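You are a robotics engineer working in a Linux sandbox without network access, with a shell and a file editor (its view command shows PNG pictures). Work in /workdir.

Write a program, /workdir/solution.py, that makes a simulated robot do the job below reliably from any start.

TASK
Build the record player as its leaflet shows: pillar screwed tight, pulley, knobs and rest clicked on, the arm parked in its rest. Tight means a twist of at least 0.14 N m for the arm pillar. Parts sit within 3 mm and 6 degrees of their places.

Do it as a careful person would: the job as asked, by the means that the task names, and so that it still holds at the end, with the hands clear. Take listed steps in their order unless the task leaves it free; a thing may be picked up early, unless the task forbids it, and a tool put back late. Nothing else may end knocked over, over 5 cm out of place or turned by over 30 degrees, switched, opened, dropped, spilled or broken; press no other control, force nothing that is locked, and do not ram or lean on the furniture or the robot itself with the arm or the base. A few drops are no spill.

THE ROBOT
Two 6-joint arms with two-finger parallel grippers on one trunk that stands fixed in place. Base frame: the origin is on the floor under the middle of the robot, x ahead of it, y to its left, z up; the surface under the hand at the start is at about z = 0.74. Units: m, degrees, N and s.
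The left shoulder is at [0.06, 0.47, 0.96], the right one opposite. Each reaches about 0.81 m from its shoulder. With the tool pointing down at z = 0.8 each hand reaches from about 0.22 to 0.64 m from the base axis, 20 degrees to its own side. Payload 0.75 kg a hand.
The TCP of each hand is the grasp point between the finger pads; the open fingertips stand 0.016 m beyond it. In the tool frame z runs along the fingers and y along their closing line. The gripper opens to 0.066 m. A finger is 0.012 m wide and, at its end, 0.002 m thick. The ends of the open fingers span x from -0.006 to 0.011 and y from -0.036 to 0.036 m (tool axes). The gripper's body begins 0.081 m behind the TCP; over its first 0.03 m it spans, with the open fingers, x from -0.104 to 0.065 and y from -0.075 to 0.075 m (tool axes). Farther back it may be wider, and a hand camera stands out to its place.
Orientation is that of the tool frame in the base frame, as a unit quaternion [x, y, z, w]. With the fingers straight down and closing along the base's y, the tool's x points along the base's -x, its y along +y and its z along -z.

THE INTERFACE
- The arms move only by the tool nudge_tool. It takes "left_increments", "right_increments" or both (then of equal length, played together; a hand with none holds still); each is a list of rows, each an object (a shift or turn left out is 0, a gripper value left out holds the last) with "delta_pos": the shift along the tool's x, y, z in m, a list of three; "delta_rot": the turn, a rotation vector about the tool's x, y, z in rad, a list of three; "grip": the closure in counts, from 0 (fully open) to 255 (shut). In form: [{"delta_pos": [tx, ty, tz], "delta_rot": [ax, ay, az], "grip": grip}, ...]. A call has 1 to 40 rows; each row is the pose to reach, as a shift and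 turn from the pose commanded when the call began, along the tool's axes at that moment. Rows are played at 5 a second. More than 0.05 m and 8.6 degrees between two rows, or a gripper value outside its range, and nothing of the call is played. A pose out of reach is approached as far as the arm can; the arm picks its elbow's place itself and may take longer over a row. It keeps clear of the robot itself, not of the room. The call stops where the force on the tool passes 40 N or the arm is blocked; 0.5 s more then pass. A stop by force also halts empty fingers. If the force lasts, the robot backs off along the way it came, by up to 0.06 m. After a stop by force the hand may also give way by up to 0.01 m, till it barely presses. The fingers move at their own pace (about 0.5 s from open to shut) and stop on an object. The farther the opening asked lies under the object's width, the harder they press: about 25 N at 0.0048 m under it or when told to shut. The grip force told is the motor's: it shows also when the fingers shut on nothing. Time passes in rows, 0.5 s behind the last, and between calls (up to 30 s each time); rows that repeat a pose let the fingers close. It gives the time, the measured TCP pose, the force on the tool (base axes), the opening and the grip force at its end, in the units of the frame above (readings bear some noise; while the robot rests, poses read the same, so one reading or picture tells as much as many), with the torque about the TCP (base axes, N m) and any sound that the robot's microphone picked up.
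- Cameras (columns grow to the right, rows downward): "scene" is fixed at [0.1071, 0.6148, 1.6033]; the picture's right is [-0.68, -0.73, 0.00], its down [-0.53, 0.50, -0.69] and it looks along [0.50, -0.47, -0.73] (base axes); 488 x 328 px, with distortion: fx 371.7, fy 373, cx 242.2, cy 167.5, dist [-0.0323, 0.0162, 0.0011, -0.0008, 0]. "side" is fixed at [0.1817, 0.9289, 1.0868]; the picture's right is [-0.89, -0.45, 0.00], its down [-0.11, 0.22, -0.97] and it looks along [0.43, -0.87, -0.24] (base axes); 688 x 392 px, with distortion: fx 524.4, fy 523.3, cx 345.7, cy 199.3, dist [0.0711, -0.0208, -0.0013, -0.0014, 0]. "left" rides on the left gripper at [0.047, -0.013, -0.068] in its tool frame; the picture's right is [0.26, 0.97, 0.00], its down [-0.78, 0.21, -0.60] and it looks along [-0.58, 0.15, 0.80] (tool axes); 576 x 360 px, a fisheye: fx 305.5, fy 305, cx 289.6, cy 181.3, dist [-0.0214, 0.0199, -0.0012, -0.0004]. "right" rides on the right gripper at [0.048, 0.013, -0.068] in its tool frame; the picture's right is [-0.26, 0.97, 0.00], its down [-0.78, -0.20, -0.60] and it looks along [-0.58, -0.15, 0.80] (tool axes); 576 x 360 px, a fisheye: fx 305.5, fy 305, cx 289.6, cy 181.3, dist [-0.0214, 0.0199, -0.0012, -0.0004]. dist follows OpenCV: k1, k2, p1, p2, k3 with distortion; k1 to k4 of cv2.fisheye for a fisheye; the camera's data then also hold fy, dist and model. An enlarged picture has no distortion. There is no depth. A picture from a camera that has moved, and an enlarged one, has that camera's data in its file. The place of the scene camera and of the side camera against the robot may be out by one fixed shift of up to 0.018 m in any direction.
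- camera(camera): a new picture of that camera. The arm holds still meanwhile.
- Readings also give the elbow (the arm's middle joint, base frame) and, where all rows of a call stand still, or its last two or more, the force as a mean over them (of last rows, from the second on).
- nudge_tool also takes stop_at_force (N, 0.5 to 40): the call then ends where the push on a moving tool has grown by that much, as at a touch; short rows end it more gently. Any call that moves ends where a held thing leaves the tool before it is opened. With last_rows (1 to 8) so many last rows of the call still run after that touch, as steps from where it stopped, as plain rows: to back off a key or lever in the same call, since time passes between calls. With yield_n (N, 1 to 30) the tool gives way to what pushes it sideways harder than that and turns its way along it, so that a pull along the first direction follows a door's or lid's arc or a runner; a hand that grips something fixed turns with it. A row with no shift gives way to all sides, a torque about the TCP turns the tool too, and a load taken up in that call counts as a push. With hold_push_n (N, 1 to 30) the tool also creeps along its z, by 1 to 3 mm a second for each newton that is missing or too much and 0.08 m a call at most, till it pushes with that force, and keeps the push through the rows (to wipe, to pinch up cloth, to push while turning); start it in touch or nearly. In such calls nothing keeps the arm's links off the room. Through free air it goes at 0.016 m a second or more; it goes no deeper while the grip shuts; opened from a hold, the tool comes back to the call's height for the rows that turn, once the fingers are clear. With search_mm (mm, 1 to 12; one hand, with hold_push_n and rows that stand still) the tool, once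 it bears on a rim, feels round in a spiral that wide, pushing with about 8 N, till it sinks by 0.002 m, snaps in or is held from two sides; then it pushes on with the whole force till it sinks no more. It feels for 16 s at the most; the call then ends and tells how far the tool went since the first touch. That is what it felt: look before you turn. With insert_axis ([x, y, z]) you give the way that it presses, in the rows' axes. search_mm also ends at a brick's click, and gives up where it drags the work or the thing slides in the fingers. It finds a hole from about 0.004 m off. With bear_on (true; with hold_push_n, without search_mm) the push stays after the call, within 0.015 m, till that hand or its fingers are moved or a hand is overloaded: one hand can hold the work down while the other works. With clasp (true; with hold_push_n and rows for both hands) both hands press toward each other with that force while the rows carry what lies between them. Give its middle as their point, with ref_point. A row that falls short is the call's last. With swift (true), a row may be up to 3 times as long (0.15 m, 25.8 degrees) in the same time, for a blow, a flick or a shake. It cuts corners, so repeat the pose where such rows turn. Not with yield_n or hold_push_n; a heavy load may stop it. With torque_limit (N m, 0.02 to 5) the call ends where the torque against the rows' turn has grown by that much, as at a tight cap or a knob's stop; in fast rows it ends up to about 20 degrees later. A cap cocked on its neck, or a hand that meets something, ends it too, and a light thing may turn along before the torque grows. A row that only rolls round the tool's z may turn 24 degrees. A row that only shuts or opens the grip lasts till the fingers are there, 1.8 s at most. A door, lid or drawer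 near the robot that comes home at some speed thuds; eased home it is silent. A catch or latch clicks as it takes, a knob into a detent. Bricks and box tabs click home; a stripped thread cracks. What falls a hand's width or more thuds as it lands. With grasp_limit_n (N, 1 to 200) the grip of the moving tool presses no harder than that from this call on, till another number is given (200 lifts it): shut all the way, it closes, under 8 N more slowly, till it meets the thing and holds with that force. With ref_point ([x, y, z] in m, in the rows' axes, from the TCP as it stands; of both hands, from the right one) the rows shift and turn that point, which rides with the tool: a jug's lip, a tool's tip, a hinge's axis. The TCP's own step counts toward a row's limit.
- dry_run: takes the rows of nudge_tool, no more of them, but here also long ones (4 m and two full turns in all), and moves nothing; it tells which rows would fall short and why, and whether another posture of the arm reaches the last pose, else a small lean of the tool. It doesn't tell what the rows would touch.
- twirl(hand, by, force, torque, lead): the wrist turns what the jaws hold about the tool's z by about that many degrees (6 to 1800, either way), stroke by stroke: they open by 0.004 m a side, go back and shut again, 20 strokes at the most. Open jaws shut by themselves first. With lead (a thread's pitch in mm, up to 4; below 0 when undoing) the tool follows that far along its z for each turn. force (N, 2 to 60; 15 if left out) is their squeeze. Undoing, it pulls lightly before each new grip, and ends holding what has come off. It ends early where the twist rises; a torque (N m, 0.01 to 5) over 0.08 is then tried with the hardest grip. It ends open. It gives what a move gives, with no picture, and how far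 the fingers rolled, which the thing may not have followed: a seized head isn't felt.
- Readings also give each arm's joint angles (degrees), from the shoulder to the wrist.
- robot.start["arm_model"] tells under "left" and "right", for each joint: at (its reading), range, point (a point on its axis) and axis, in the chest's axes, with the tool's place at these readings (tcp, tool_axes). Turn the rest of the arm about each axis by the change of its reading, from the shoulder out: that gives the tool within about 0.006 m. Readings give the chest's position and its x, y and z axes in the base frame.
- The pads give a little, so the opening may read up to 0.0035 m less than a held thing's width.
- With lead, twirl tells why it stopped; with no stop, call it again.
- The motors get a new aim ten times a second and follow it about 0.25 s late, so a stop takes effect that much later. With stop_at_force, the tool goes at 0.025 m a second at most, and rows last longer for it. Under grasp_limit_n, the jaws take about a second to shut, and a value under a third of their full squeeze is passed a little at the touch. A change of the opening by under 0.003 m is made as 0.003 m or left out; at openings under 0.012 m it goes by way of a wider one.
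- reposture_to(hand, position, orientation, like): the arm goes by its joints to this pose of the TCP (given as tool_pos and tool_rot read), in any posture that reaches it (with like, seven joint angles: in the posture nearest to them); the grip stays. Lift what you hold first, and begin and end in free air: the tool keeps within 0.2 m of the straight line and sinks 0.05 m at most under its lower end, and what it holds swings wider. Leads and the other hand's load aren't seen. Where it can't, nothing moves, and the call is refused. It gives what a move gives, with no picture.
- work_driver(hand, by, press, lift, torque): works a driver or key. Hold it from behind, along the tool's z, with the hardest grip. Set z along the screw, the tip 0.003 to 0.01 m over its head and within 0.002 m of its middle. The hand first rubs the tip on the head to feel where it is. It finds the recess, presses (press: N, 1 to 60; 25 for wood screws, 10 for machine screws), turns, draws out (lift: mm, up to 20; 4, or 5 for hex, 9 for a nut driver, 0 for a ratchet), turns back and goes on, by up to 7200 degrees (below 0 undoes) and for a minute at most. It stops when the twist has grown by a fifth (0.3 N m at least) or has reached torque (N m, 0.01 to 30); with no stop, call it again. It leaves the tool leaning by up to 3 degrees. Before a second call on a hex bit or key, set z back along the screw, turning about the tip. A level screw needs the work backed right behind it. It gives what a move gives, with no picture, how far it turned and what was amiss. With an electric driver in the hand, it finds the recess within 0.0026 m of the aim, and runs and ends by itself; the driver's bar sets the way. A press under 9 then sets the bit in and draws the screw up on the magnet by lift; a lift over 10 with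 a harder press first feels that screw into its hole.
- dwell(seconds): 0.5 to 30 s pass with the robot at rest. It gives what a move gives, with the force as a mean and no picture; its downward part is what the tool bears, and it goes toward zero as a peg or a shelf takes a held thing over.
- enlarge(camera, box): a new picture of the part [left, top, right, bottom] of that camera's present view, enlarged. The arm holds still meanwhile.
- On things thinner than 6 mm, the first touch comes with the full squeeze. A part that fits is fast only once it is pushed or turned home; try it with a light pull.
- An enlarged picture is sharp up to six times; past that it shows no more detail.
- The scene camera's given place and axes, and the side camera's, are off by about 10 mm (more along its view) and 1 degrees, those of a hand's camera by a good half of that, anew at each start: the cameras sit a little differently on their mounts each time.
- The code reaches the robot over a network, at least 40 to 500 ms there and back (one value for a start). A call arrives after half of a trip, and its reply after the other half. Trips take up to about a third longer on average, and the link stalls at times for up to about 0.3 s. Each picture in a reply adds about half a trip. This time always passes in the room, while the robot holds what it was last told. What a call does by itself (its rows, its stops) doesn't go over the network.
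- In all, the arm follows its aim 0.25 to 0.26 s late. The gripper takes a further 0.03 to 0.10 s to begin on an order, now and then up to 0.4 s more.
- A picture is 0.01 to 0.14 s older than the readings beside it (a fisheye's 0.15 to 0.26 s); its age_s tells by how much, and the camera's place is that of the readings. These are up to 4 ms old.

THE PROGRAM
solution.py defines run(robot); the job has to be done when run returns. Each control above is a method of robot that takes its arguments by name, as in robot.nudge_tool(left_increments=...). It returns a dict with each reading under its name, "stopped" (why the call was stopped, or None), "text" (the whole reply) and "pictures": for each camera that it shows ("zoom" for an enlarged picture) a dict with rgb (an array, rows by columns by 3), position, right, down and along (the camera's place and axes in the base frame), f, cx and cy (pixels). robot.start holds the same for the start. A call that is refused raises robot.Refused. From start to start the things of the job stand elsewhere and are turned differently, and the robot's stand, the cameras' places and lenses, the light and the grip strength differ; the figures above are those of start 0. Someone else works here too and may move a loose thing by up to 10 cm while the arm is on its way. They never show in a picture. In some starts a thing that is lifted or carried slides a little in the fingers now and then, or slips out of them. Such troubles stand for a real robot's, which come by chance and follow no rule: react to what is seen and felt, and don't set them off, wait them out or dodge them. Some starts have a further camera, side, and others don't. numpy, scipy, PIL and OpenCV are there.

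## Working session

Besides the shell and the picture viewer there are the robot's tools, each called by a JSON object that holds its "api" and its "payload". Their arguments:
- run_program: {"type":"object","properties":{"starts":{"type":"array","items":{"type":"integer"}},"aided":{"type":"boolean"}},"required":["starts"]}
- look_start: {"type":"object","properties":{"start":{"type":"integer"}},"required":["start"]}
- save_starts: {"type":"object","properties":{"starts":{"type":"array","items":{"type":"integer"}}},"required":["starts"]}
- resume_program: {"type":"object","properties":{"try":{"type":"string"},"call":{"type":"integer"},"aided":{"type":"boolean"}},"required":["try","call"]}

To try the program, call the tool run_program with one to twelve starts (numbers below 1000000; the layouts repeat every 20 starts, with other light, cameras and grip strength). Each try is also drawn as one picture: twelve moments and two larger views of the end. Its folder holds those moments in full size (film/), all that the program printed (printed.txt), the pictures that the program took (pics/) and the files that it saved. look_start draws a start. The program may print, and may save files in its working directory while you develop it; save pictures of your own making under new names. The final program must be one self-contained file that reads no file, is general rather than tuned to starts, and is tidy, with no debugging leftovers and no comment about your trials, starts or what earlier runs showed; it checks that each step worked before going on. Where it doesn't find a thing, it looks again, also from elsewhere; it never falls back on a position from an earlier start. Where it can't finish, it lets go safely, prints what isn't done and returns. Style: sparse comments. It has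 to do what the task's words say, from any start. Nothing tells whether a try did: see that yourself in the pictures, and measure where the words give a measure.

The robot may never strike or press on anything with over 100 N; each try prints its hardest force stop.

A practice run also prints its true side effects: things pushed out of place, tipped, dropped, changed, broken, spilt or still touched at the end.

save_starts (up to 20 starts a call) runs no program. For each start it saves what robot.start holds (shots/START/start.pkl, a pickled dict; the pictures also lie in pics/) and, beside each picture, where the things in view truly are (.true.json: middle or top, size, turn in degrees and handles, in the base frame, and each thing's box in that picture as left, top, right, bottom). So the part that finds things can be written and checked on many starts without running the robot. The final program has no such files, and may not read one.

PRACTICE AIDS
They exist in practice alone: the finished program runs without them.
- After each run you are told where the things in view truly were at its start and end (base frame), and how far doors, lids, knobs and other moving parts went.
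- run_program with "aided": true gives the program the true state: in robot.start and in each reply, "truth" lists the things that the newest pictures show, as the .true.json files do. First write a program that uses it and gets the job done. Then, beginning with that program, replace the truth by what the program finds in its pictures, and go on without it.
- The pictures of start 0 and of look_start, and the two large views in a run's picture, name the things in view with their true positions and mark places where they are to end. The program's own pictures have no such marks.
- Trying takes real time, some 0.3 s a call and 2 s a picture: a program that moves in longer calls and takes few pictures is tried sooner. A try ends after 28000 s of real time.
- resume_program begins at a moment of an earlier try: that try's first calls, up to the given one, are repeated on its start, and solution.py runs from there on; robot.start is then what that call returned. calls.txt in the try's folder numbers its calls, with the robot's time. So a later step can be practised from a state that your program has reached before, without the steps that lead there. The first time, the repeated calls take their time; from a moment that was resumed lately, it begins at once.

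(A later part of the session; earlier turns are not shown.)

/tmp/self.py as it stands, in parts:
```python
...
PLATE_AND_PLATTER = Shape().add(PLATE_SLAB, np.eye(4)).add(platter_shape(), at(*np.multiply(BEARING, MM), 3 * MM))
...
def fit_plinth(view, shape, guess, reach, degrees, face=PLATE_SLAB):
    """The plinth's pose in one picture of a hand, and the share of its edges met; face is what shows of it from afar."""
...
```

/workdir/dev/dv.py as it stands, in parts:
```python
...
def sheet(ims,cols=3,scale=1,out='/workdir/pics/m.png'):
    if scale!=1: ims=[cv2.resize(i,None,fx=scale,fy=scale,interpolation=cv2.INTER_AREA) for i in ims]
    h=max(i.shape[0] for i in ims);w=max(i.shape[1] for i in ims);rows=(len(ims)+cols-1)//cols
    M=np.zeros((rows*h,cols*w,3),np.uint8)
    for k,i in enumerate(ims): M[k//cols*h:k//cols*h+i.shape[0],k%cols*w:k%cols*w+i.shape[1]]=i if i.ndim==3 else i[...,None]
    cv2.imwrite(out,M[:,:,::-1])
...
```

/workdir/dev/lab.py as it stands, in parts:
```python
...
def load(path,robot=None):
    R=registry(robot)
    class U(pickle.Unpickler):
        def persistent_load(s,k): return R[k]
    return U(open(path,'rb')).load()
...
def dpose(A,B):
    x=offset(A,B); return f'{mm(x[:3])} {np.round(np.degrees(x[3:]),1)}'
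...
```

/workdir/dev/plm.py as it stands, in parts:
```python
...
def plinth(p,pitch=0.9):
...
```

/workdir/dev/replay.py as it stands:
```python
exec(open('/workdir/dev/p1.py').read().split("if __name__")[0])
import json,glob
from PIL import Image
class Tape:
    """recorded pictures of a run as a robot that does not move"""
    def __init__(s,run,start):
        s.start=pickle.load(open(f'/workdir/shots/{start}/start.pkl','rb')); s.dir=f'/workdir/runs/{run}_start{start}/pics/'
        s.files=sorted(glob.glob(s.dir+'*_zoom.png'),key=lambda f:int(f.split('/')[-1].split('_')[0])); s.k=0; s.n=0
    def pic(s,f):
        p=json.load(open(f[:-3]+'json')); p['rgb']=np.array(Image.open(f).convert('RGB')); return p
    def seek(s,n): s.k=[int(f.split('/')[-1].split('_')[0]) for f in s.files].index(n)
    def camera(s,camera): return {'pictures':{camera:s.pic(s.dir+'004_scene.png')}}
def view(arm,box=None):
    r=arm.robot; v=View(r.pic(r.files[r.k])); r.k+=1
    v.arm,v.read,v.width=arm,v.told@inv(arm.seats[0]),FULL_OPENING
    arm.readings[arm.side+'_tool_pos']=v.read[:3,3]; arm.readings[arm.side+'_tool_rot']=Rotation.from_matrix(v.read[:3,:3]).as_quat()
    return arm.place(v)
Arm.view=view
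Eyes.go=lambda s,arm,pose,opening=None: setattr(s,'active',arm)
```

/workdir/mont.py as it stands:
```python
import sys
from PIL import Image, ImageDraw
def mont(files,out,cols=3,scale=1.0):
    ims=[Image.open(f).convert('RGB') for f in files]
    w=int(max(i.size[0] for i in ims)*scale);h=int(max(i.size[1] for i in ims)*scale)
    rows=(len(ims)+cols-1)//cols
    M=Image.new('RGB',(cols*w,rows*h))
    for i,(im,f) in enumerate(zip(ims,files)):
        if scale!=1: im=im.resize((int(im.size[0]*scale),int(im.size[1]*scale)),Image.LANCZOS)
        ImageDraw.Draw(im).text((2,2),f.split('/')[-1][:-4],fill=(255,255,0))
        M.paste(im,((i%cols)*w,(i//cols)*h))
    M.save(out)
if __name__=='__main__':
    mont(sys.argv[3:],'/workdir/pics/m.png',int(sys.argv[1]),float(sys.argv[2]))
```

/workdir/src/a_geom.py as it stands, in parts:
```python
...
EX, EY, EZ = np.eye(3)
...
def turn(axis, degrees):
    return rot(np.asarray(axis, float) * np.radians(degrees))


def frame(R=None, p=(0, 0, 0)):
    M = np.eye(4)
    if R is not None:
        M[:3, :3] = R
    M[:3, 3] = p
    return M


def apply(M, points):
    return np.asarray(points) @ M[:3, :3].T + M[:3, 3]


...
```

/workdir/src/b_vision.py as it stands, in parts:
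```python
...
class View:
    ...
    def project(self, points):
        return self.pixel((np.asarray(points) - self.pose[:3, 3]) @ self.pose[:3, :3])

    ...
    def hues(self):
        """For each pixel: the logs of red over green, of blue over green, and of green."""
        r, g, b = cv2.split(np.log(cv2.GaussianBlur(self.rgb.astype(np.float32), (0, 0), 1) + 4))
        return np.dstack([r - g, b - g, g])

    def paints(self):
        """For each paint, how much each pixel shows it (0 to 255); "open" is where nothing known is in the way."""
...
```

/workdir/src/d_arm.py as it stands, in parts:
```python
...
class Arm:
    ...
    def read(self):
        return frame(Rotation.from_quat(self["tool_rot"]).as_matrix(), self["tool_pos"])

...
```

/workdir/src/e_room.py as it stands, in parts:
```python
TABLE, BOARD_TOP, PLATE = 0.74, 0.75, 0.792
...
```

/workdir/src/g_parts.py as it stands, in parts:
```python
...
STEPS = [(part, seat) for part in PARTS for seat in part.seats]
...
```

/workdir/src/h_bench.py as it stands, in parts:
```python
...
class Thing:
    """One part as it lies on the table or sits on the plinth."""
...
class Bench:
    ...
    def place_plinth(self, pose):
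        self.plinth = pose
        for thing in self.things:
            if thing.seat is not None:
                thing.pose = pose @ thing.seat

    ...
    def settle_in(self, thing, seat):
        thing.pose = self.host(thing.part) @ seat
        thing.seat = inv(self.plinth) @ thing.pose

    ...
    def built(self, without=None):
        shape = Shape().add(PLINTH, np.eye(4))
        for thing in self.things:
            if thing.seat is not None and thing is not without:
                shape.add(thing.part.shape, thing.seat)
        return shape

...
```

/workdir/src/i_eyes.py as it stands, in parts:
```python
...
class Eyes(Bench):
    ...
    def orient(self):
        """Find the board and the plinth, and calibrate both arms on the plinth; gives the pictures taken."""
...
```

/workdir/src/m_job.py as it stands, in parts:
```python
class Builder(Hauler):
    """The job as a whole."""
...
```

View /workdir/runs/045_start255/film.png

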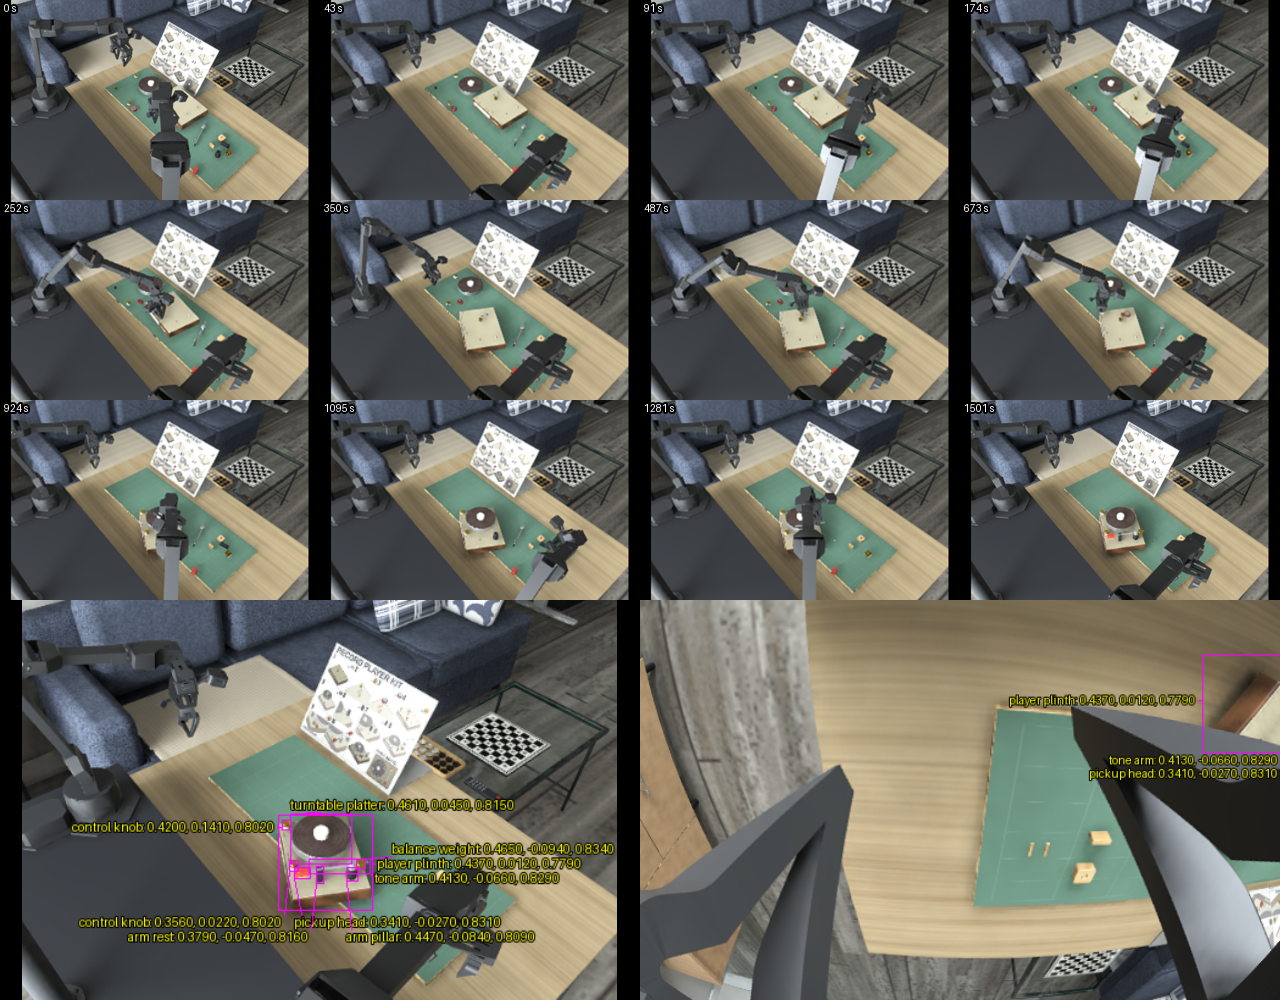

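{"api": "run_program", "payload": {"starts": [263,264,265,267,269,270,277,279]}}

```text
start 263: the program ran to its end; ended at 1543 s after 774 calls; force stops 0; side effects: none; picture: runs/046_start263/film.png
truly, at the start (base frame, m): player plinth middle [0.538, -0.033, 0.779], turned -91.0 degrees; idler wheel middle [0.475, 0.151, 0.755], turned -97.0 degrees; turntable platter middle [0.632, 0.225, 0.77], turned -91.0 degrees; tone arm middle [0.461, -0.357, 0.76], turned 89.0 degrees; balance weight middle [0.596, -0.384, 0.762], turned -91.0 degrees; pickup head middle [0.697, -0.147, 0.759], turned 151.0 degrees; motor pulley middle [0.62, 0.345, 0.757], turned -109.0 degrees; arm pillar middle [0.622, -0.278, 0.766], turned 129.0 degrees; arm rest middle [0.582, -0.246, 0.757], turned -21.0 degrees; control knob middle [0.415, 0.064, 0.758], turned -51.0 degrees; control knob middle [0.435, 0.369, 0.758], turned -17.0 degrees
truly, at the end (base frame, m): player plinth middle [0.463, -0.032, 0.779], turned -101.0 degrees; idler wheel middle [0.522, 0.028, 0.8], turned -69.0 degrees; turntable platter middle [0.476, 0.006, 0.815], turned -98.0 degrees; tone arm middle [0.463, -0.114, 0.829], turned -101.0 degrees; balance weight middle [0.523, -0.125, 0.834], turned -101.0 degrees; pickup head middle [0.382, -0.099, 0.831], turned -100.0 degrees; motor pulley middle [0.497, 0.034, 0.802], turned -155.0 degrees; arm pillar middle [0.502, -0.121, 0.809], turned 73.0 degrees; arm rest middle [0.426, -0.107, 0.816], turned 82.0 degrees; control knob middle [0.408, 0.085, 0.802], turned -158.0 degrees; control knob middle [0.383, -0.048, 0.802], turned -40.0 degrees
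Trying again: stopped in row 7 (left hand): the held thing left the tool; the commanded pose is now the measured one
Trying again: the grasp has missed
The record player is built.

start 264: the program ran to its end; ended at 1442 s after 871 calls; force stops 0; side effects: none; picture: runs/046_start264/film.png
truly, at the start (base frame, m): player plinth middle [0.567, -0.065, 0.779], turned -144.0 degrees; idler wheel middle [0.619, 0.359, 0.755], turned 7.0 degrees; turntable platter middle [0.64, 0.2, 0.77], turned -90.0 degrees; tone arm middle [0.641, -0.304, 0.758], turned 138.0 degrees; balance weight middle [0.615, -0.41, 0.762], turned -90.0 degrees; pickup head middle [0.433, -0.331, 0.759], turned 116.0 degrees; motor pulley middle [0.445, 0.203, 0.757], turned 45.0 degrees; arm pillar middle [0.493, -0.309, 0.766], turned -81.0 degrees; arm rest middle [0.41, -0.269, 0.754], turned 180.0 degrees; control knob middle [0.407, 0.305, 0.751], turned 92.0 degrees; control knob middle [0.441, 0.125, 0.758], turned -101.0 degrees; green work board middle [0.585, -0.06, 0.754], turned -90.0 degrees
truly, at the end (base frame, m): player plinth middle [0.48, -0.058, 0.779], turned -119.0 degrees; idler wheel middle [0.555, -0.019, 0.8], turned -96.0 degrees; turntable platter middle [0.504, -0.025, 0.815], turned -116.0 degrees; tone arm middle [0.455, -0.136, 0.829], turned -119.0 degrees; balance weight middle [0.508, -0.165, 0.834], turned -119.0 degrees; pickup head middle [0.383, -0.097, 0.831], turned -118.0 degrees; motor pulley middle [0.532, -0.006, 0.802], turned 114.0 degrees; arm pillar middle [0.489, -0.155, 0.809], turned 138.0 degrees; arm rest middle [0.422, -0.117, 0.816], turned -117.0 degrees; control knob middle [0.399, -0.047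, 0.802], turned -120.0 degrees; control knob middle [0.464, 0.071, 0.802], turned -100.0 degrees
Trying again: the plinth does not follow
Trying again: what the hand was to take is not there
Trying again: the platter is no longer there
The record player is built.

start 265: the program ran to its end; ended at 1597 s after 944 calls; force stops 0; side effects: none; picture: runs/046_start265/film.png
truly, at the start (base frame, m): player plinth middle [0.542, 0.032, 0.779], turned 20.0 degrees; idler wheel middle [0.469, 0.223, 0.755], turned -169.0 degrees; turntable platter middle [0.671, 0.278, 0.77], turned -90.0 degrees; tone arm middle [0.505, -0.34, 0.76], turned 88.0 degrees; balance weight middle [0.643, -0.331, 0.762], turned -90.0 degrees; pickup head middle [0.626, -0.174, 0.759], turned 1.0 degrees; motor pulley middle [0.531, 0.416, 0.757], turned -33.0 degrees; arm pillar middle [0.498, -0.287, 0.766], turned -21.0 degrees; arm rest middle [0.556, -0.304, 0.757], turned 117.0 degrees; control knob middle [0.474, 0.42, 0.758], turned -147.0 degrees; control knob middle [0.54, 0.345, 0.758], turned -14.0 degrees
truly, at the end (base frame, m): player plinth middle [0.392, 0.007, 0.775], turned 17.0 degrees; idler wheel middle [0.309, 0.031, 0.792], turned 162.0 degrees; turntable platter middle [0.35, 0.0, 0.808], turned 163.0 degrees; tone arm middle [0.461, 0.044, 0.828], turned 16.0 degrees; balance weight middle [0.444, 0.101, 0.833], turned 16.0 degrees; pickup head middle [0.484, -0.034, 0.83], turned 17.0 degrees; motor pulley middle [0.317, 0.006, 0.794], turned -80.0 degrees; arm pillar middle [0.451, 0.082, 0.808], turned -136.0 degrees; arm rest middle [0.473, 0.008, 0.815], turned -164.0 degrees; control knob middle [0.441, -0.058,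 0.799], turned 137.0 degrees; control knob middle [0.312, -0.097, 0.792], turned -72.0 degrees
Trying again: stopped in row 12 (left hand): the held thing left the tool; the commanded pose is now the measured one
Trying again: the arm rest is not home
Trying again: stopped in row 9 (right hand): the held thing left the tool; the commanded pose is now the measured one
The record player is built.

start 267: the program ran to its end; ended at 7530 s after 3048 calls; force stops 0; side effects: none; picture: runs/046_start267/film.png
truly, at the start (base frame, m): player plinth middle [0.544, -0.012, 0.779], turned -164.0 degrees; idler wheel middle [0.394, 0.395, 0.755], turned -154.0 degrees; turntable platter middle [0.572, 0.234, 0.77], turned -73.0 degrees; tone arm middle [0.624, -0.284, 0.764], turned -98.0 degrees; balance weight middle [0.565, -0.36, 0.762], turned -90.0 degrees; pickup head middle [0.647, -0.386, 0.759], turned -83.0 degrees; motor pulley middle [0.362, 0.079, 0.746], turned -90.0 degrees; arm pillar middle [0.494, -0.305, 0.766], turned 123.0 degrees; arm rest middle [0.385, -0.278, 0.757], turned 96.0 degrees; control knob middle [0.418, 0.282, 0.758], turned 18.0 degrees; control knob middle [0.358, 0.182, 0.753], turned 16.0 degrees; green work board middle [0.535, -0.01, 0.754], turned -90.0 degrees
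truly, at the end (base frame, m): player plinth middle [0.418, -0.049, 0.778], turned -164.0 degrees; idler wheel middle [0.499, -0.075, 0.801], turned 101.0 degrees; turntable platter middle [0.457, -0.043, 0.814], turned -102.0 degrees; tone arm middle [0.614, -0.286, 0.764], turned -100.0 degrees; balance weight middle [0.556, -0.362, 0.762], turned -90.0 degrees; pickup head middle [0.638, -0.389, 0.759], turned -83.0 degrees; motor pulley middle [0.492, -0.05, 0.802], turned -157.0 degrees; arm pillar middle [0.356, -0.124, 0.806], turned 8.0 degrees; arm rest middle [0.309, 0.064, 0.763], turned 2.0 degrees; control knob middle [0.368, 0.016, 0.799], turned -12.0 degrees; control knob middle [0.498, 0.053, 0.802], turned 91.0 degrees
Trying again: the fingers are blocked
Trying again: the grasp has missed
Trying again: the arm rest does not go onto its place
Trying again: the arm rest is no longer there
Trying again: the arm rest is no longer there
Trying again: the arm rest is no longer there
Trying again: the arm rest is no longer there
Trying again: the arm rest is no longer there
Trying again: the arm rest is no longer there
Trying again: the arm rest is no longer there
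Trying again: the arm rest is no longer there
Trying again: the arm rest is no longer there
Trying again: the arm rest is no longer there
Trying again: the arm rest is no longer there
Trying again: what the hand was to take is not there
Trying again: the arm rest is no longer there
Trying again: the arm rest is no longer there
Trying again: the arm rest is no longer there
Trying again: the arm rest is no longer there
Trying again: the arm rest is no longer there
Trying again: the arm rest is no longer there
Trying again: the arm rest is no longer there
Not fitted: arm rest, tone arm, balance weight, pickup head

start 269: the program ran to its end; ended at 1389 s after 754 calls; force stops 0; side effects: none; picture: runs/046_start269/film.png
truly, at the start (base frame, m): player plinth middle [0.433, 0.063, 0.778], turned -4.0 degrees; idler wheel middle [0.562, 0.489, 0.755], turned 79.0 degrees; turntable platter middle [0.605, 0.329, 0.77], turned -89.0 degrees; tone arm middle [0.456, -0.296, 0.76], turned 158.0 degrees; balance weight middle [0.588, -0.282, 0.762], turned -89.0 degrees; pickup head middle [0.453, -0.119, 0.759], turned 39.0 degrees; motor pulley middle [0.475, 0.409, 0.757], turned 82.0 degrees; arm pillar middle [0.684, -0.269, 0.766], turned 162.0 degrees; arm rest middle [0.654, -0.17, 0.757], turned 139.0 degrees; control knob middle [0.434, 0.455, 0.758], turned 116.0 degrees; control knob middle [0.486, 0.491, 0.758], turned 73.0 degrees; green work board middle [0.553, 0.068, 0.754], turned -89.0 degrees
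truly, at the end (base frame, m): player plinth middle [0.43, 0.123, 0.778], turned -20.0 degrees; idler wheel middle [0.379, 0.192, 0.797], turned -1.0 degrees; turntable platter middle [0.393, 0.142, 0.812], turned -136.0 degrees; tone arm middle [0.509, 0.11, 0.829], turned -20.0 degrees; balance weight middle [0.53, 0.166, 0.835], turned -20.0 degrees; pickup head middle [0.482, 0.034, 0.831], turned -19.0 degrees; motor pulley middle [0.37, 0.168, 0.799], turned 2.0 degrees; arm pillar middle [0.523, 0.147, 0.81], turned 80.0 degrees; arm rest middle [0.497, 0.075, 0.816], turned -20.0 degrees; control knob middle [0.305, 0.088, 0.796], turned 34.0 degrees; control knob middle [0.431, 0.042, 0.8], turned 8.0 degrees
The record player is built.

start 270: the program ran to its end; ended at 1397 s after 775 calls; force stops 0; side effects: none; picture: runs/046_start270/film.png
truly, at the start (base frame, m): player plinth middle [0.483, 0.015, 0.779], turned -91.0 degrees; idler wheel middle [0.445, 0.407, 0.755], turned 88.0 degrees; turntable platter middle [0.576, 0.322, 0.77], turned 21.0 degrees; tone arm middle [0.599, -0.244, 0.764], turned -68.0 degrees; balance weight middle [0.545, -0.335, 0.762], turned -91.0 degrees; pickup head middle [0.411, -0.215, 0.759], turned -78.0 degrees; motor pulley middle [0.606, 0.085, 0.757], turned 34.0 degrees; arm pillar middle [0.463, -0.333, 0.766], turned 68.0 degrees; arm rest middle [0.368, -0.33, 0.757], turned -71.0 degrees; control knob middle [0.405, 0.351, 0.758], turned 163.0 degrees; control knob middle [0.444, 0.168, 0.758], turned 48.0 degrees; green work board middle [0.518, 0.015, 0.754], turned -91.0 degrees
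truly, at the end (base frame, m): player plinth middle [0.427, -0.049, 0.779], turned -85.0 degrees; idler wheel middle [0.468, 0.026, 0.8], turned 49.0 degrees; turntable platter middle [0.428, -0.009, 0.815], turned -19.0 degrees; tone arm middle [0.449, -0.127, 0.829], turned -86.0 degrees; balance weight middle [0.508, -0.122, 0.834], turned 95.0 degrees; pickup head middle [0.368, -0.133, 0.831], turned -85.0 degrees; motor pulley middle [0.442, 0.024, 0.802], turned 12.0 degrees; arm pillar middle [0.488, -0.124, 0.809], turned -63.0 degrees; arm rest middle [0.411, -0.13, 0.816], turned -84.0 degrees; control knob middle [0.353, -0.085, 0.802], turned 168.0 degrees; control knob middle [0.343, 0.05, 0.802], turned 47.0 degrees
Trying again: the knob is not home
Trying again: stopped in row 4 (right hand): the held thing left the tool; the commanded pose is now the measured one
Trying again: stopped in row 7 (right hand): the held thing left the tool; the commanded pose is now the measured one
The record player is built.

start 277: the program ran to its end; ended at 5112 s after 2315 calls; force stops 0; side effects: none; picture: runs/046_start277/film.png
truly, at the start (base frame, m): player plinth middle [0.672, -0.141, 0.777], turned 1.0 degrees; idler wheel middle [0.422, 0.239, 0.755], turned -137.0 degrees; turntable platter middle [0.619, 0.211, 0.77], turned -93.0 degrees; tone arm middle [0.423, -0.144, 0.758], turned -147.0 degrees; balance weight middle [0.562, -0.397, 0.762], turned -93.0 degrees; pickup head middle [0.411, -0.273, 0.759], turned 71.0 degrees; motor pulley middle [0.432, 0.148, 0.757], turned -6.0 degrees; arm pillar middle [0.509, 0.072, 0.766], turned 2.0 degrees; arm rest middle [0.42, -0.072, 0.757], turned -33.0 degrees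; control knob middle [0.419, 0.375, 0.758], turned 121.0 degrees; control knob middle [0.482, 0.266, 0.758], turned 44.0 degrees; green work board middle [0.55, -0.046, 0.754], turned -93.0 degrees
truly, at the end (base frame, m): player plinth middle [0.449, 0.116, 0.778], turned 0.0 degrees; idler wheel middle [0.377, 0.162, 0.797], turned -166.0 degrees; turntable platter middle [0.408, 0.121, 0.812], turned -153.0 degrees; tone arm middle [0.528, 0.132, 0.828], turned 1.0 degrees; balance weight middle [0.527, 0.192, 0.833], turned -180.0 degrees; pickup head middle [0.528, 0.051, 0.831], turned -2.0 degrees; motor pulley middle [0.377, 0.137, 0.799], turned 5.0 degrees; arm pillar middle [0.528, 0.172, 0.809], turned -128.0 degrees; arm rest middle [0.529, 0.095, 0.816], turned -180.0 degrees; control knob middle [0.479, 0.041, 0.801], turned 106.0 degrees; control knob middle [0.344, 0.04, 0.798], turned 60.0 degrees
Trying again: the platter does not go onto its place
Trying again: the arm rest does not go onto its place
Trying again: the pickup head is not home
Trying again: the tone arm does not go onto its place
Trying again: the tone arm is no longer there
Trying again: the tone arm does not go onto its place
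Trying again: the tone arm does not go onto its place
Trying again: the tone arm is no longer there
Trying again: the tone arm does not go onto its place
Trying again: the pickup head does not go onto its place
Trying again: the pickup head is not home
Trying again: the pickup head is not home
Trying again: the balance weight is no longer there
The record player is built.

start 279: the program ran to its end; ended at 1547 s after 798 calls; force stops 0; side effects: none; picture: runs/046_start279/film.png
truly, at the start (base frame, m): player plinth middle [0.454, -0.078, 0.778], turned -178.0 degrees; idler wheel middle [0.585, 0.381, 0.755], turned -152.0 degrees; turntable platter middle [0.59, 0.25, 0.77], turned -90.0 degrees; tone arm middle [0.676, -0.38, 0.756], turned 130.0 degrees; balance weight middle [0.565, -0.36, 0.762], turned -90.0 degrees; pickup head middle [0.468, -0.242, 0.759], turned -87.0 degrees; motor pulley middle [0.376, 0.17, 0.757], turned -108.0 degrees; arm pillar middle [0.323, -0.23, 0.752], turned 106.0 degrees; arm rest middle [0.51, -0.235, 0.757], turned 86.0 degrees; control knob middle [0.454, 0.408, 0.758], turned -70.0 degrees; control knob middle [0.421, 0.291, 0.758], turned 59.0 degrees; green work board middle [0.535, -0.01, 0.754], turned -90.0 degrees
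truly, at the end (base frame, m): player plinth middle [0.411, -0.047, 0.778], turned -159.0 degrees; idler wheel middle [0.493, -0.065, 0.801], turned 124.0 degrees; turntable platter middle [0.449, -0.037, 0.814], turned -130.0 degrees; tone arm middle [0.34, -0.09, 0.825], turned -159.0 degrees; balance weight middle [0.362, -0.146, 0.83], turned -159.0 degrees; pickup head middle [0.311, -0.015, 0.826], turned -158.0 degrees; motor pulley middle [0.484, -0.041, 0.802], turned -15.0 degrees; arm pillar middle [0.355, -0.127, 0.806], turned -107.0 degrees; arm rest middle [0.327, -0.055, 0.812], turned 22.0 degrees; control knob middle [0.355, 0.014, 0.798], turned -124.0 degrees; control knob middle [0.481, 0.062, 0.802], turned 36.0 degrees
The record player is built.
```

```bash
cd /workdir && python dev/chk.py <<'E'
263 463 -32 779 -101 522 28 800 -69 476 6 815 -98 463 -114 829 -101 523 -125 834 -101 382 -99 831 -100 497 34 802 -155 502 -121 809 73 426 -107 816 82 408 85 802 -158 383 -48 802 -40
264 480 -58 779 -119 555 -19 800 -96 504 -25 815 -116 455 -136 829 -119 508 -165 834 -119 383 -97 831 -118 532 -6 802 114 489 -155 809 138 422 -117 816 -117 399 -47 802 -120 464 71 802 -100
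265 392 7 775 17 309 31 792 162 350 0 808 163 461 44 828 16 444 101 833 16 484 -34 830 17 317 6 794 -80 451 82 808 -136 473 8 815 -164 441 -58 799 137 312 -97 792 -72
269 430 123 778 -20 379 192 797 -1 393 142 812 -136 509 110 829 -20 530 166 835 -20 482 34 831 -19 370 168 799 2 523 147 810 80 497 75 816 -20 305 88 796 34 431 42 800 8
270 427 -49 779 -85 468 26 800 49 428 -9 815 -19 449 -127 829 -86 508 -122 834 95 368 -133 831 -85 442 24 802 12 488 -124 809 -63 411 -130 816 -84 353 -85 802 168 343 50 802 47
277 449 116 778 0 377 162 797 -166 408 121 812 -153 528 132 828 1 527 192 833 -180 528 51 831 -2 377 137 799 5 528 172 809 -128 529 95 816 -180 479 41 801 106 344 40 798 60
279 411 -47 778 -159 493 -65 801 124 449 -37 814 -130 340 -90 825 -159 362 -146 830 -159 311 -15 826 -158 484 -41 802 -15 355 -127 806 -107 327 -55 812 22 355 14 798 -124 481 62 802 36
E
ls runs/046_start267/pics | wc -l
```

```text
263 worst 1.8 pickup head | dz -0.1 -0.1 -0.1 0.2 0.1 0.0 -0.1 -0.3 -0.1 0.2 0.1 | yaw arm/weight/head/rest [0. 0. 1. 3.] tilt 0.1
264 worst 1.1 pickup head | dz -0.1 -0.1 -0.0 0.3 0.2 -0.1 -0.0 -0.2 -0.1 0.0 0.1 | yaw arm/weight/head/rest [0. 0. 1. 2.] tilt 0.1
265 worst 0.9 player plinth | dz 0.6 0.1 -0.4 0.1 0.0 -0.2 0.1 -0.4 -0.3 0.3 -0.0 | yaw arm/weight/head/rest [-1. -1.  0. -1.] tilt 2.8
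269 worst 1.0 pickup head | dz 0.7 -0.1 -0.3 -0.2 -0.1 0.5 0.3 -0.2 -0.1 -0.4 -0.0 | yaw arm/weight/head/rest [0. 0. 1. 0.] tilt 1.7
270 worst 0.8 balance weight | dz -0.1 -0.0 0.0 0.2 0.1 -0.1 0.0 -0.3 -0.1 0.0 0.3 | yaw arm/weight/head/rest [-1.  0.  0.  1.] tilt 0.1
277 worst 0.9 balance weight | dz 0.7 0.2 -0.5 -0.5 -0.5 0.1 0.2 0.1 0.1 0.1 -0.2 | yaw arm/weight/head/rest [ 1.  0. -2.  0.] tilt 1.1
279 worst 0.8 player plinth | dz 0.8 0.3 -0.3 0.2 -0.7 -0.1 -0.4 0.2 0.3 -0.3 0.0 | yaw arm/weight/head/rest [0. 0. 1. 1.] tilt 1.7
2428
```

View /workdir/runs/046_start267/film.png

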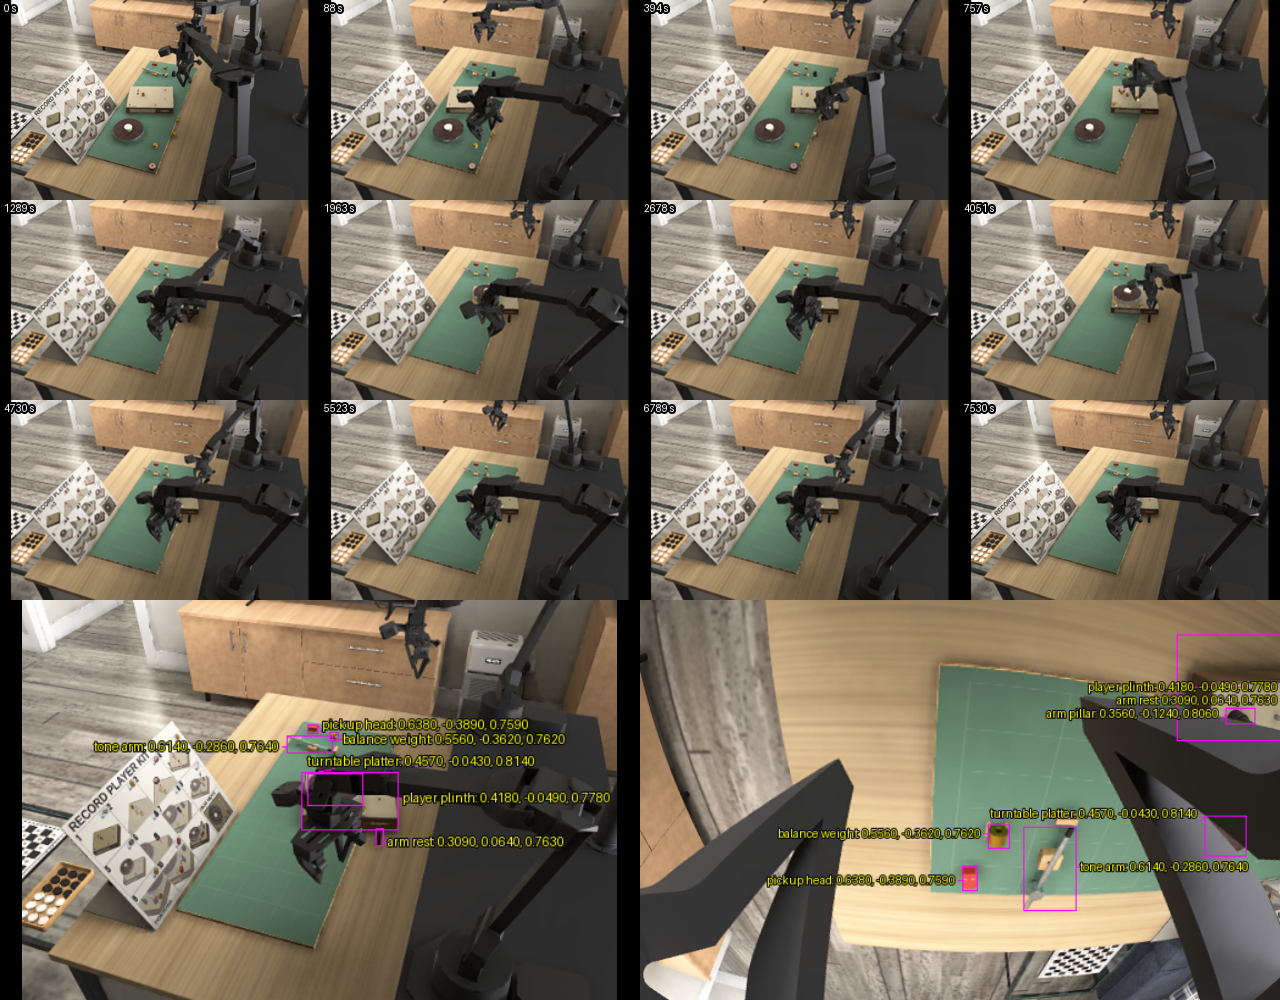

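```bash
cd /workdir && P=runs/046_start267/pics; awk '$2>1000 && $2<1500 && $4=="enlarge"' runs/046_start267/calls.txt | awk '{printf "%s(%d) ",$1,$2}'; echo; ls $P/*_zoom.png | sort -V | awk -F/ '{split($NF,a,"_"); printf "%s ",a[1]}' | cut -c1-1400; echo; grep -c enlarge runs/046_start267/calls.txt;  ls $P/*_zoom.png | wc -l
```

```text
529(1034) 530(1034) 532(1037) 533(1038) 535(1044) 537(1049) 539(1059) 550(1070) 552(1076) 566(1093) 568(1097) 570(1103) 580(1114) 582(1119) 583(1119) 585(1121) 586(1122) 587(1122) 628(1195) 629(1195) 631(1198) 632(1198) 633(1198) 688(1298) 691(1308) 693(1313) 695(1321) 697(1326) 699(1330) 701(1335) 703(1339) 706(1347) 708(1353) 710(1358) 712(1361) 715(1369) 717(1374) 719(1378) 721(1386) 723(1390) 725(1394) 728(1400) 730(1404) 732(1409) 734(1417) 736(1420) 738(1422) 740(1425) 743(1432) 745(1435) 747(1439) 749(1443) 751(1448) 753(1453) 755(1463) 757(1466) 759(1469) 762(1476) 764(1482) 767(1494) 769(1498) 
006 009 011 014 017 019 022 026 029 031 034 036 039 042 044 047 049 053 055 058 060 064 067 069 072 076 078 081 083 087 089 092 108 110 126 130 147 149 152 154 165 167 169 172 185 187 201 203 205 217 219 220 222 223 224 249 252 254 265 267 268 271 272 273 292 293 296 297 299 301 303 318 320 322 324 335 338 351 353 355 367 369 370 372 373 374 396 398 400 411 414 415 417 418 419 440 442 445 456 458 459 461 462 463 482 483 485 486 489 491 493 503 506 507 509 510 511 573 574 576 577 580 582 584 595 597 611 613 616 626 628 629 631 632 633 675 676 678 679 680 737 740 742 744 746 748 750 752 755 757 760 762 765 767 769 771 773 775 778 780 782 784 786 788 790 794 796 798 800 802 804 806 808 810 813 815 818 820 823 825 827 829 832 834 836 839 841 843 845 848 851 853 855 857 859 861 864 866 868 871 873 875 877 879 881 885 887 889 891 893 895 897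 900 902 904 907 909 911 913 916 918 920 923 926 928 930 932 934 936 939 941 943 945 948 950 952 954 956 960 962 965 967 969 971 973 975 978 980 982 985 987 989 992 994 997 999 1001 1004 1006 1008 1010 1012 1015 1017 1019 1022 1024 1028 1030 1032 1034 1036 1038 1040 1043 1045 1047 1049 1051 1053 1056 1058 1060 1062 1064 1067 1070 1072 1074 1076 1079 1081 1083 1085 1087 1090 1092 1094 1096 1098 1101 1103 1105 1107 1109 1111 1113 1115 1118 1120 1122 1125 1127 1129 1131 1134 1136 1139 1141 1143 1145 1148 1150 1152 1155 1157 1159 1161 1163 1166 1168 1

1209
1209
```

```bash
cd /workdir && P=runs/046_start267/pics; python mont.py 6 0.5 $(ls $P/*_zoom.png | sort -V | awk -F/ '{split($NF,a,"_"); if (a[1]>=611 && a[1]<=800) print}' | head -36); sed -n 678,692p runs/046_start267/calls.txt
```

```text
678 1282.5 s nudge_tool
679 1283.5 s nudge_tool
680 1284.3 s nudge_tool
681 1285.2 s nudge_tool
682 1286.0 s nudge_tool
683 1286.9 s nudge_tool
684 1288.5 s nudge_tool
685 1289.6 s nudge_tool
686 1292.3 s nudge_tool
687 1298.2 s nudge_tool
688 1298.3 s enlarge
689 1303.4 s nudge_tool
690 1308.5 s nudge_tool
691 1308.6 s enlarge
692 1313.4 s nudge_tool
```

View /workdir/pics/m.png

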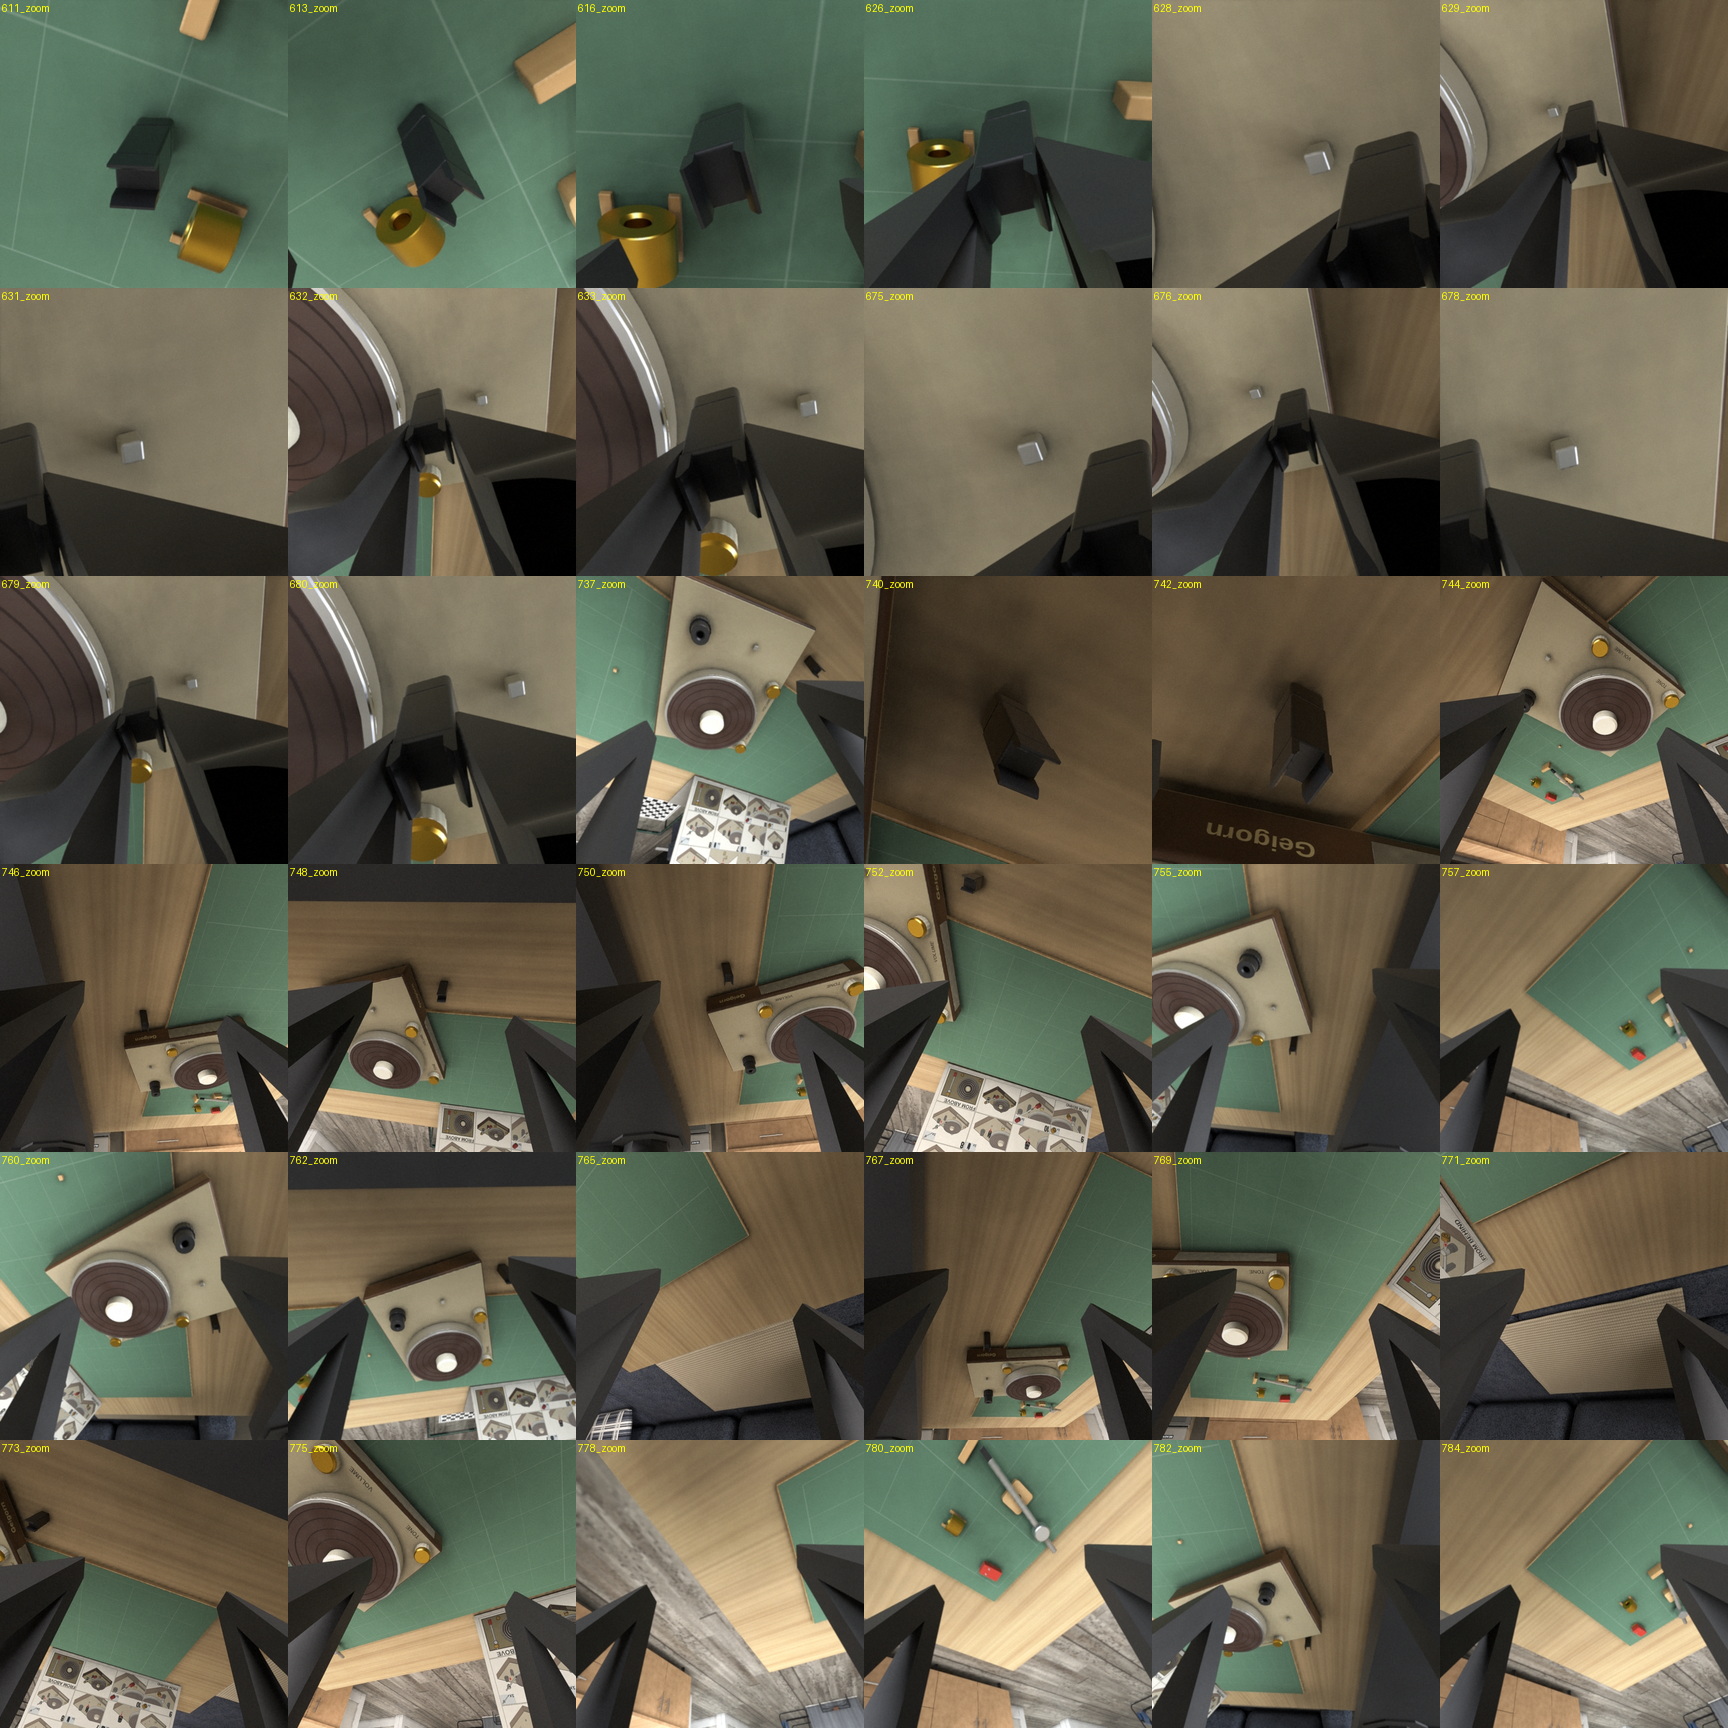

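```bash
cd /workdir && ls shots | tr '\n' ' '; echo; ls runs/046_start267/pics | head -12 | tr '\n' ' '
```

```text
0 1 10 11 12 13 14 15 16 17 18 19 2 253 3 4 5 6 7 8 9 
000_left.json 000_left.png 000_right.json 000_right.png 000_scene.json 000_scene.png 000_side.json 000_side.png 004_scene.json 004_scene.png 006_zoom.json 006_zoom.png 
```

{"api": "save_starts", "payload": {"starts": [267,277]}}

```text
shots/267: start.pkl, pics/000_scene.true.json, pics/000_right.true.json, pics/000_left.true.json, pics/000_side.true.json
shots/277: start.pkl, pics/000_scene.true.json, pics/000_right.true.json, pics/000_left.true.json, pics/000_side.true.json
```

```bash
cd /workdir && cat > /tmp/q1.py <<'E'
exec(open('/workdir/dev/replay.py').read())
import os; os.makedirs('/tmp/rp',exist_ok=True); os.chdir('/tmp/rp')
def L(*a): pass
for s in (267,277):
    r=Tape('046',s); b=Builder(r); views=b.orient(); print(r.k,b.plinth[:3,3],[a.offsets for a in b.arms],[a.green for a in b.arms])
    pickle.dump([(a.offsets,a.seat_error,a.green) for a in b.arms]+[b.board],open('/tmp/cal%d.pkl'%s,'wb'))
E
python /tmp/q1.py; cat > /tmp/q2.py <<'E'
exec(open('/workdir/dev/replay.py').read())
import os; os.makedirs('/tmp/rp',exist_ok=True); os.chdir('/tmp/rp')
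def L(*a): print(*a)
r=Tape('046',267); b=Builder(r)
cal=pickle.load(open('/tmp/cal267.pkl','rb'))
for a,c in zip(b.arms,cal): a.offsets,a.seat_error,a.green=c
b.board=cal[2]
b.plinth=frame(turn(EZ,-164),(0.419,-0.049,PLATE))
for part,seat in STEPS[:6]:
    t=Thing(part,None); b.things.append(t); b.settle_in(t,seat)
def V(n,k): r.seek(n); return b.arms[k].view()
pose,met=fit_plinth(V(737,1),b.built(),b.plinth,0.15,25,PLATE_AND_PLATTER); print(met,dpose(b.plinth,pose)); b.place_plinth(pose)
TRUE=frame(turn(EZ,2),(0.309,0.064,0.74))
E
cat > /tmp/q3.py <<'E'
exec(open('/tmp/q2.py').read())
ims=[]
for n,k in ((611,1),(737,1),(740,0),(742,0),(748,0),(750,0),(752,0),(760,1)):
    v=V(n,k); m=v.paints(); h=v.hues()-v.green
    uv=v.project(apply(TRUE,(0,0,0.022))).astype(int)
    if n!=611: print(n,uv,'hue',h[uv[1]-2:uv[1]+3,uv[0]-2:uv[0]+3].mean((0,1)),'rgb',v.rgb[uv[1],uv[0]],'wood',h[uv[1],max(0,uv[0]-(120 if n in(740,742) else 25))])
    ims+=[v.rgb,np.dstack([m['brown'],m['black'],m['wood']//2])]
sheet(ims,4,0.7)
E
python /tmp/q3.py; grep -n "def board_green" -A12 src/*.py
```

```text
13 [ 0.543 -0.005  0.791] [array([-0.326,  0.791, -0.469,  3.005,  2.233, -2.441]), array([-0.548,  0.061, -0.046,  3.767, -0.802,  3.887])] [array([-0.248, -0.222,  4.803], dtype=float32), array([-0.285, -0.185,  4.853], dtype=float32)]
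12 [ 0.672 -0.129  0.792] [array([-0.384,  0.42 , -0.265,  4.668,  2.947, -2.901]), array([ 2.29 ,  0.056, -0.031, -2.974, -2.197,  2.481])] [array([-0.287, -0.214,  4.665], dtype=float32), array([-0.254, -0.243,  4.539], dtype=float32)]
0.6564763754844349 [ 0.3 -6.2 -2. ] [ 0.6  1.1 -0.2]
737 [470 176] hue [ 0.449 -0.127 -1.547] rgb [25 21 13] wood [ 0.439 -0.095 -0.27 ]
740 [263 325] hue [ 0.477 -0.185 -1.537] rgb [29 22 15] wood [ 0.437 -0.097 -0.775]
742 [291 350] hue [ 0.398  0.008 -1.266] rgb [31 25 20] wood [ 0.456 -0.114 -0.525]
748 [303 253] hue [ 0.404  0.013 -1.497] rgb [25 22 17] wood [ 0.446 -0.083 -0.54 ]
750 [302 223] hue [ 0.333  0.135 -1.283] rgb [32 30 27] wood [ 0.445 -0.105 -0.356]
752 [207  36] hue [ 0.307  0.131 -1.196] rgb [38 36 33] wood [ 0.429 -0.124 -0.408]
760 [428 336] hue [ 0.443 -0.145 -1.709] rgb [23 18 12] wood [ 0.441 -0.112 -0.089]
src/f_calib.py:6:def board_green(views):
src/f_calib.py-7-    """The board's colour as a camera sees it: that of the greenest quarter of the table's middle."""
src/f_calib.py-8-    points = (0.55, 0, BOARD_TOP) + grid(1, 0.05) * (0.14, 0.4, 0)
src/f_calib.py-9-    hues = np.vstack([sample(view.hues(), uv[None])[0, view.inside(uv)] for view in views for uv in [view.project(points)]])
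src/f_calib.py-10-    return np.median(hues[hues[:, 0] <= np.percentile(hues[:, 0], 15)], axis=0)
src/f_calib.py-11-
src/f_calib.py-12-
src/f_calib.py-13-def spot(view, shape, guess, reach, degrees):
src/f_calib.py-14-    """The pose of a large, level thing by its paints, within a reach and a turn of a guess."""
src/f_calib.py-15-    for yaws, slide in ((np.arange(-degrees, degrees + 1, 5), reach), (np.arange(-4, 5), 0.04)):
src/f_calib.py-16-        poses = np.array([guess @ frame(turn(EZ, yaw)) for yaw in yaws])
src/f_calib.py-17-        scores, shifts = match(view, shape, poses, guess[:3, 3], slide)
src/f_calib.py-18-        guess = shifted(poses[scores.argmax()], shifts[scores.argmax()])
```

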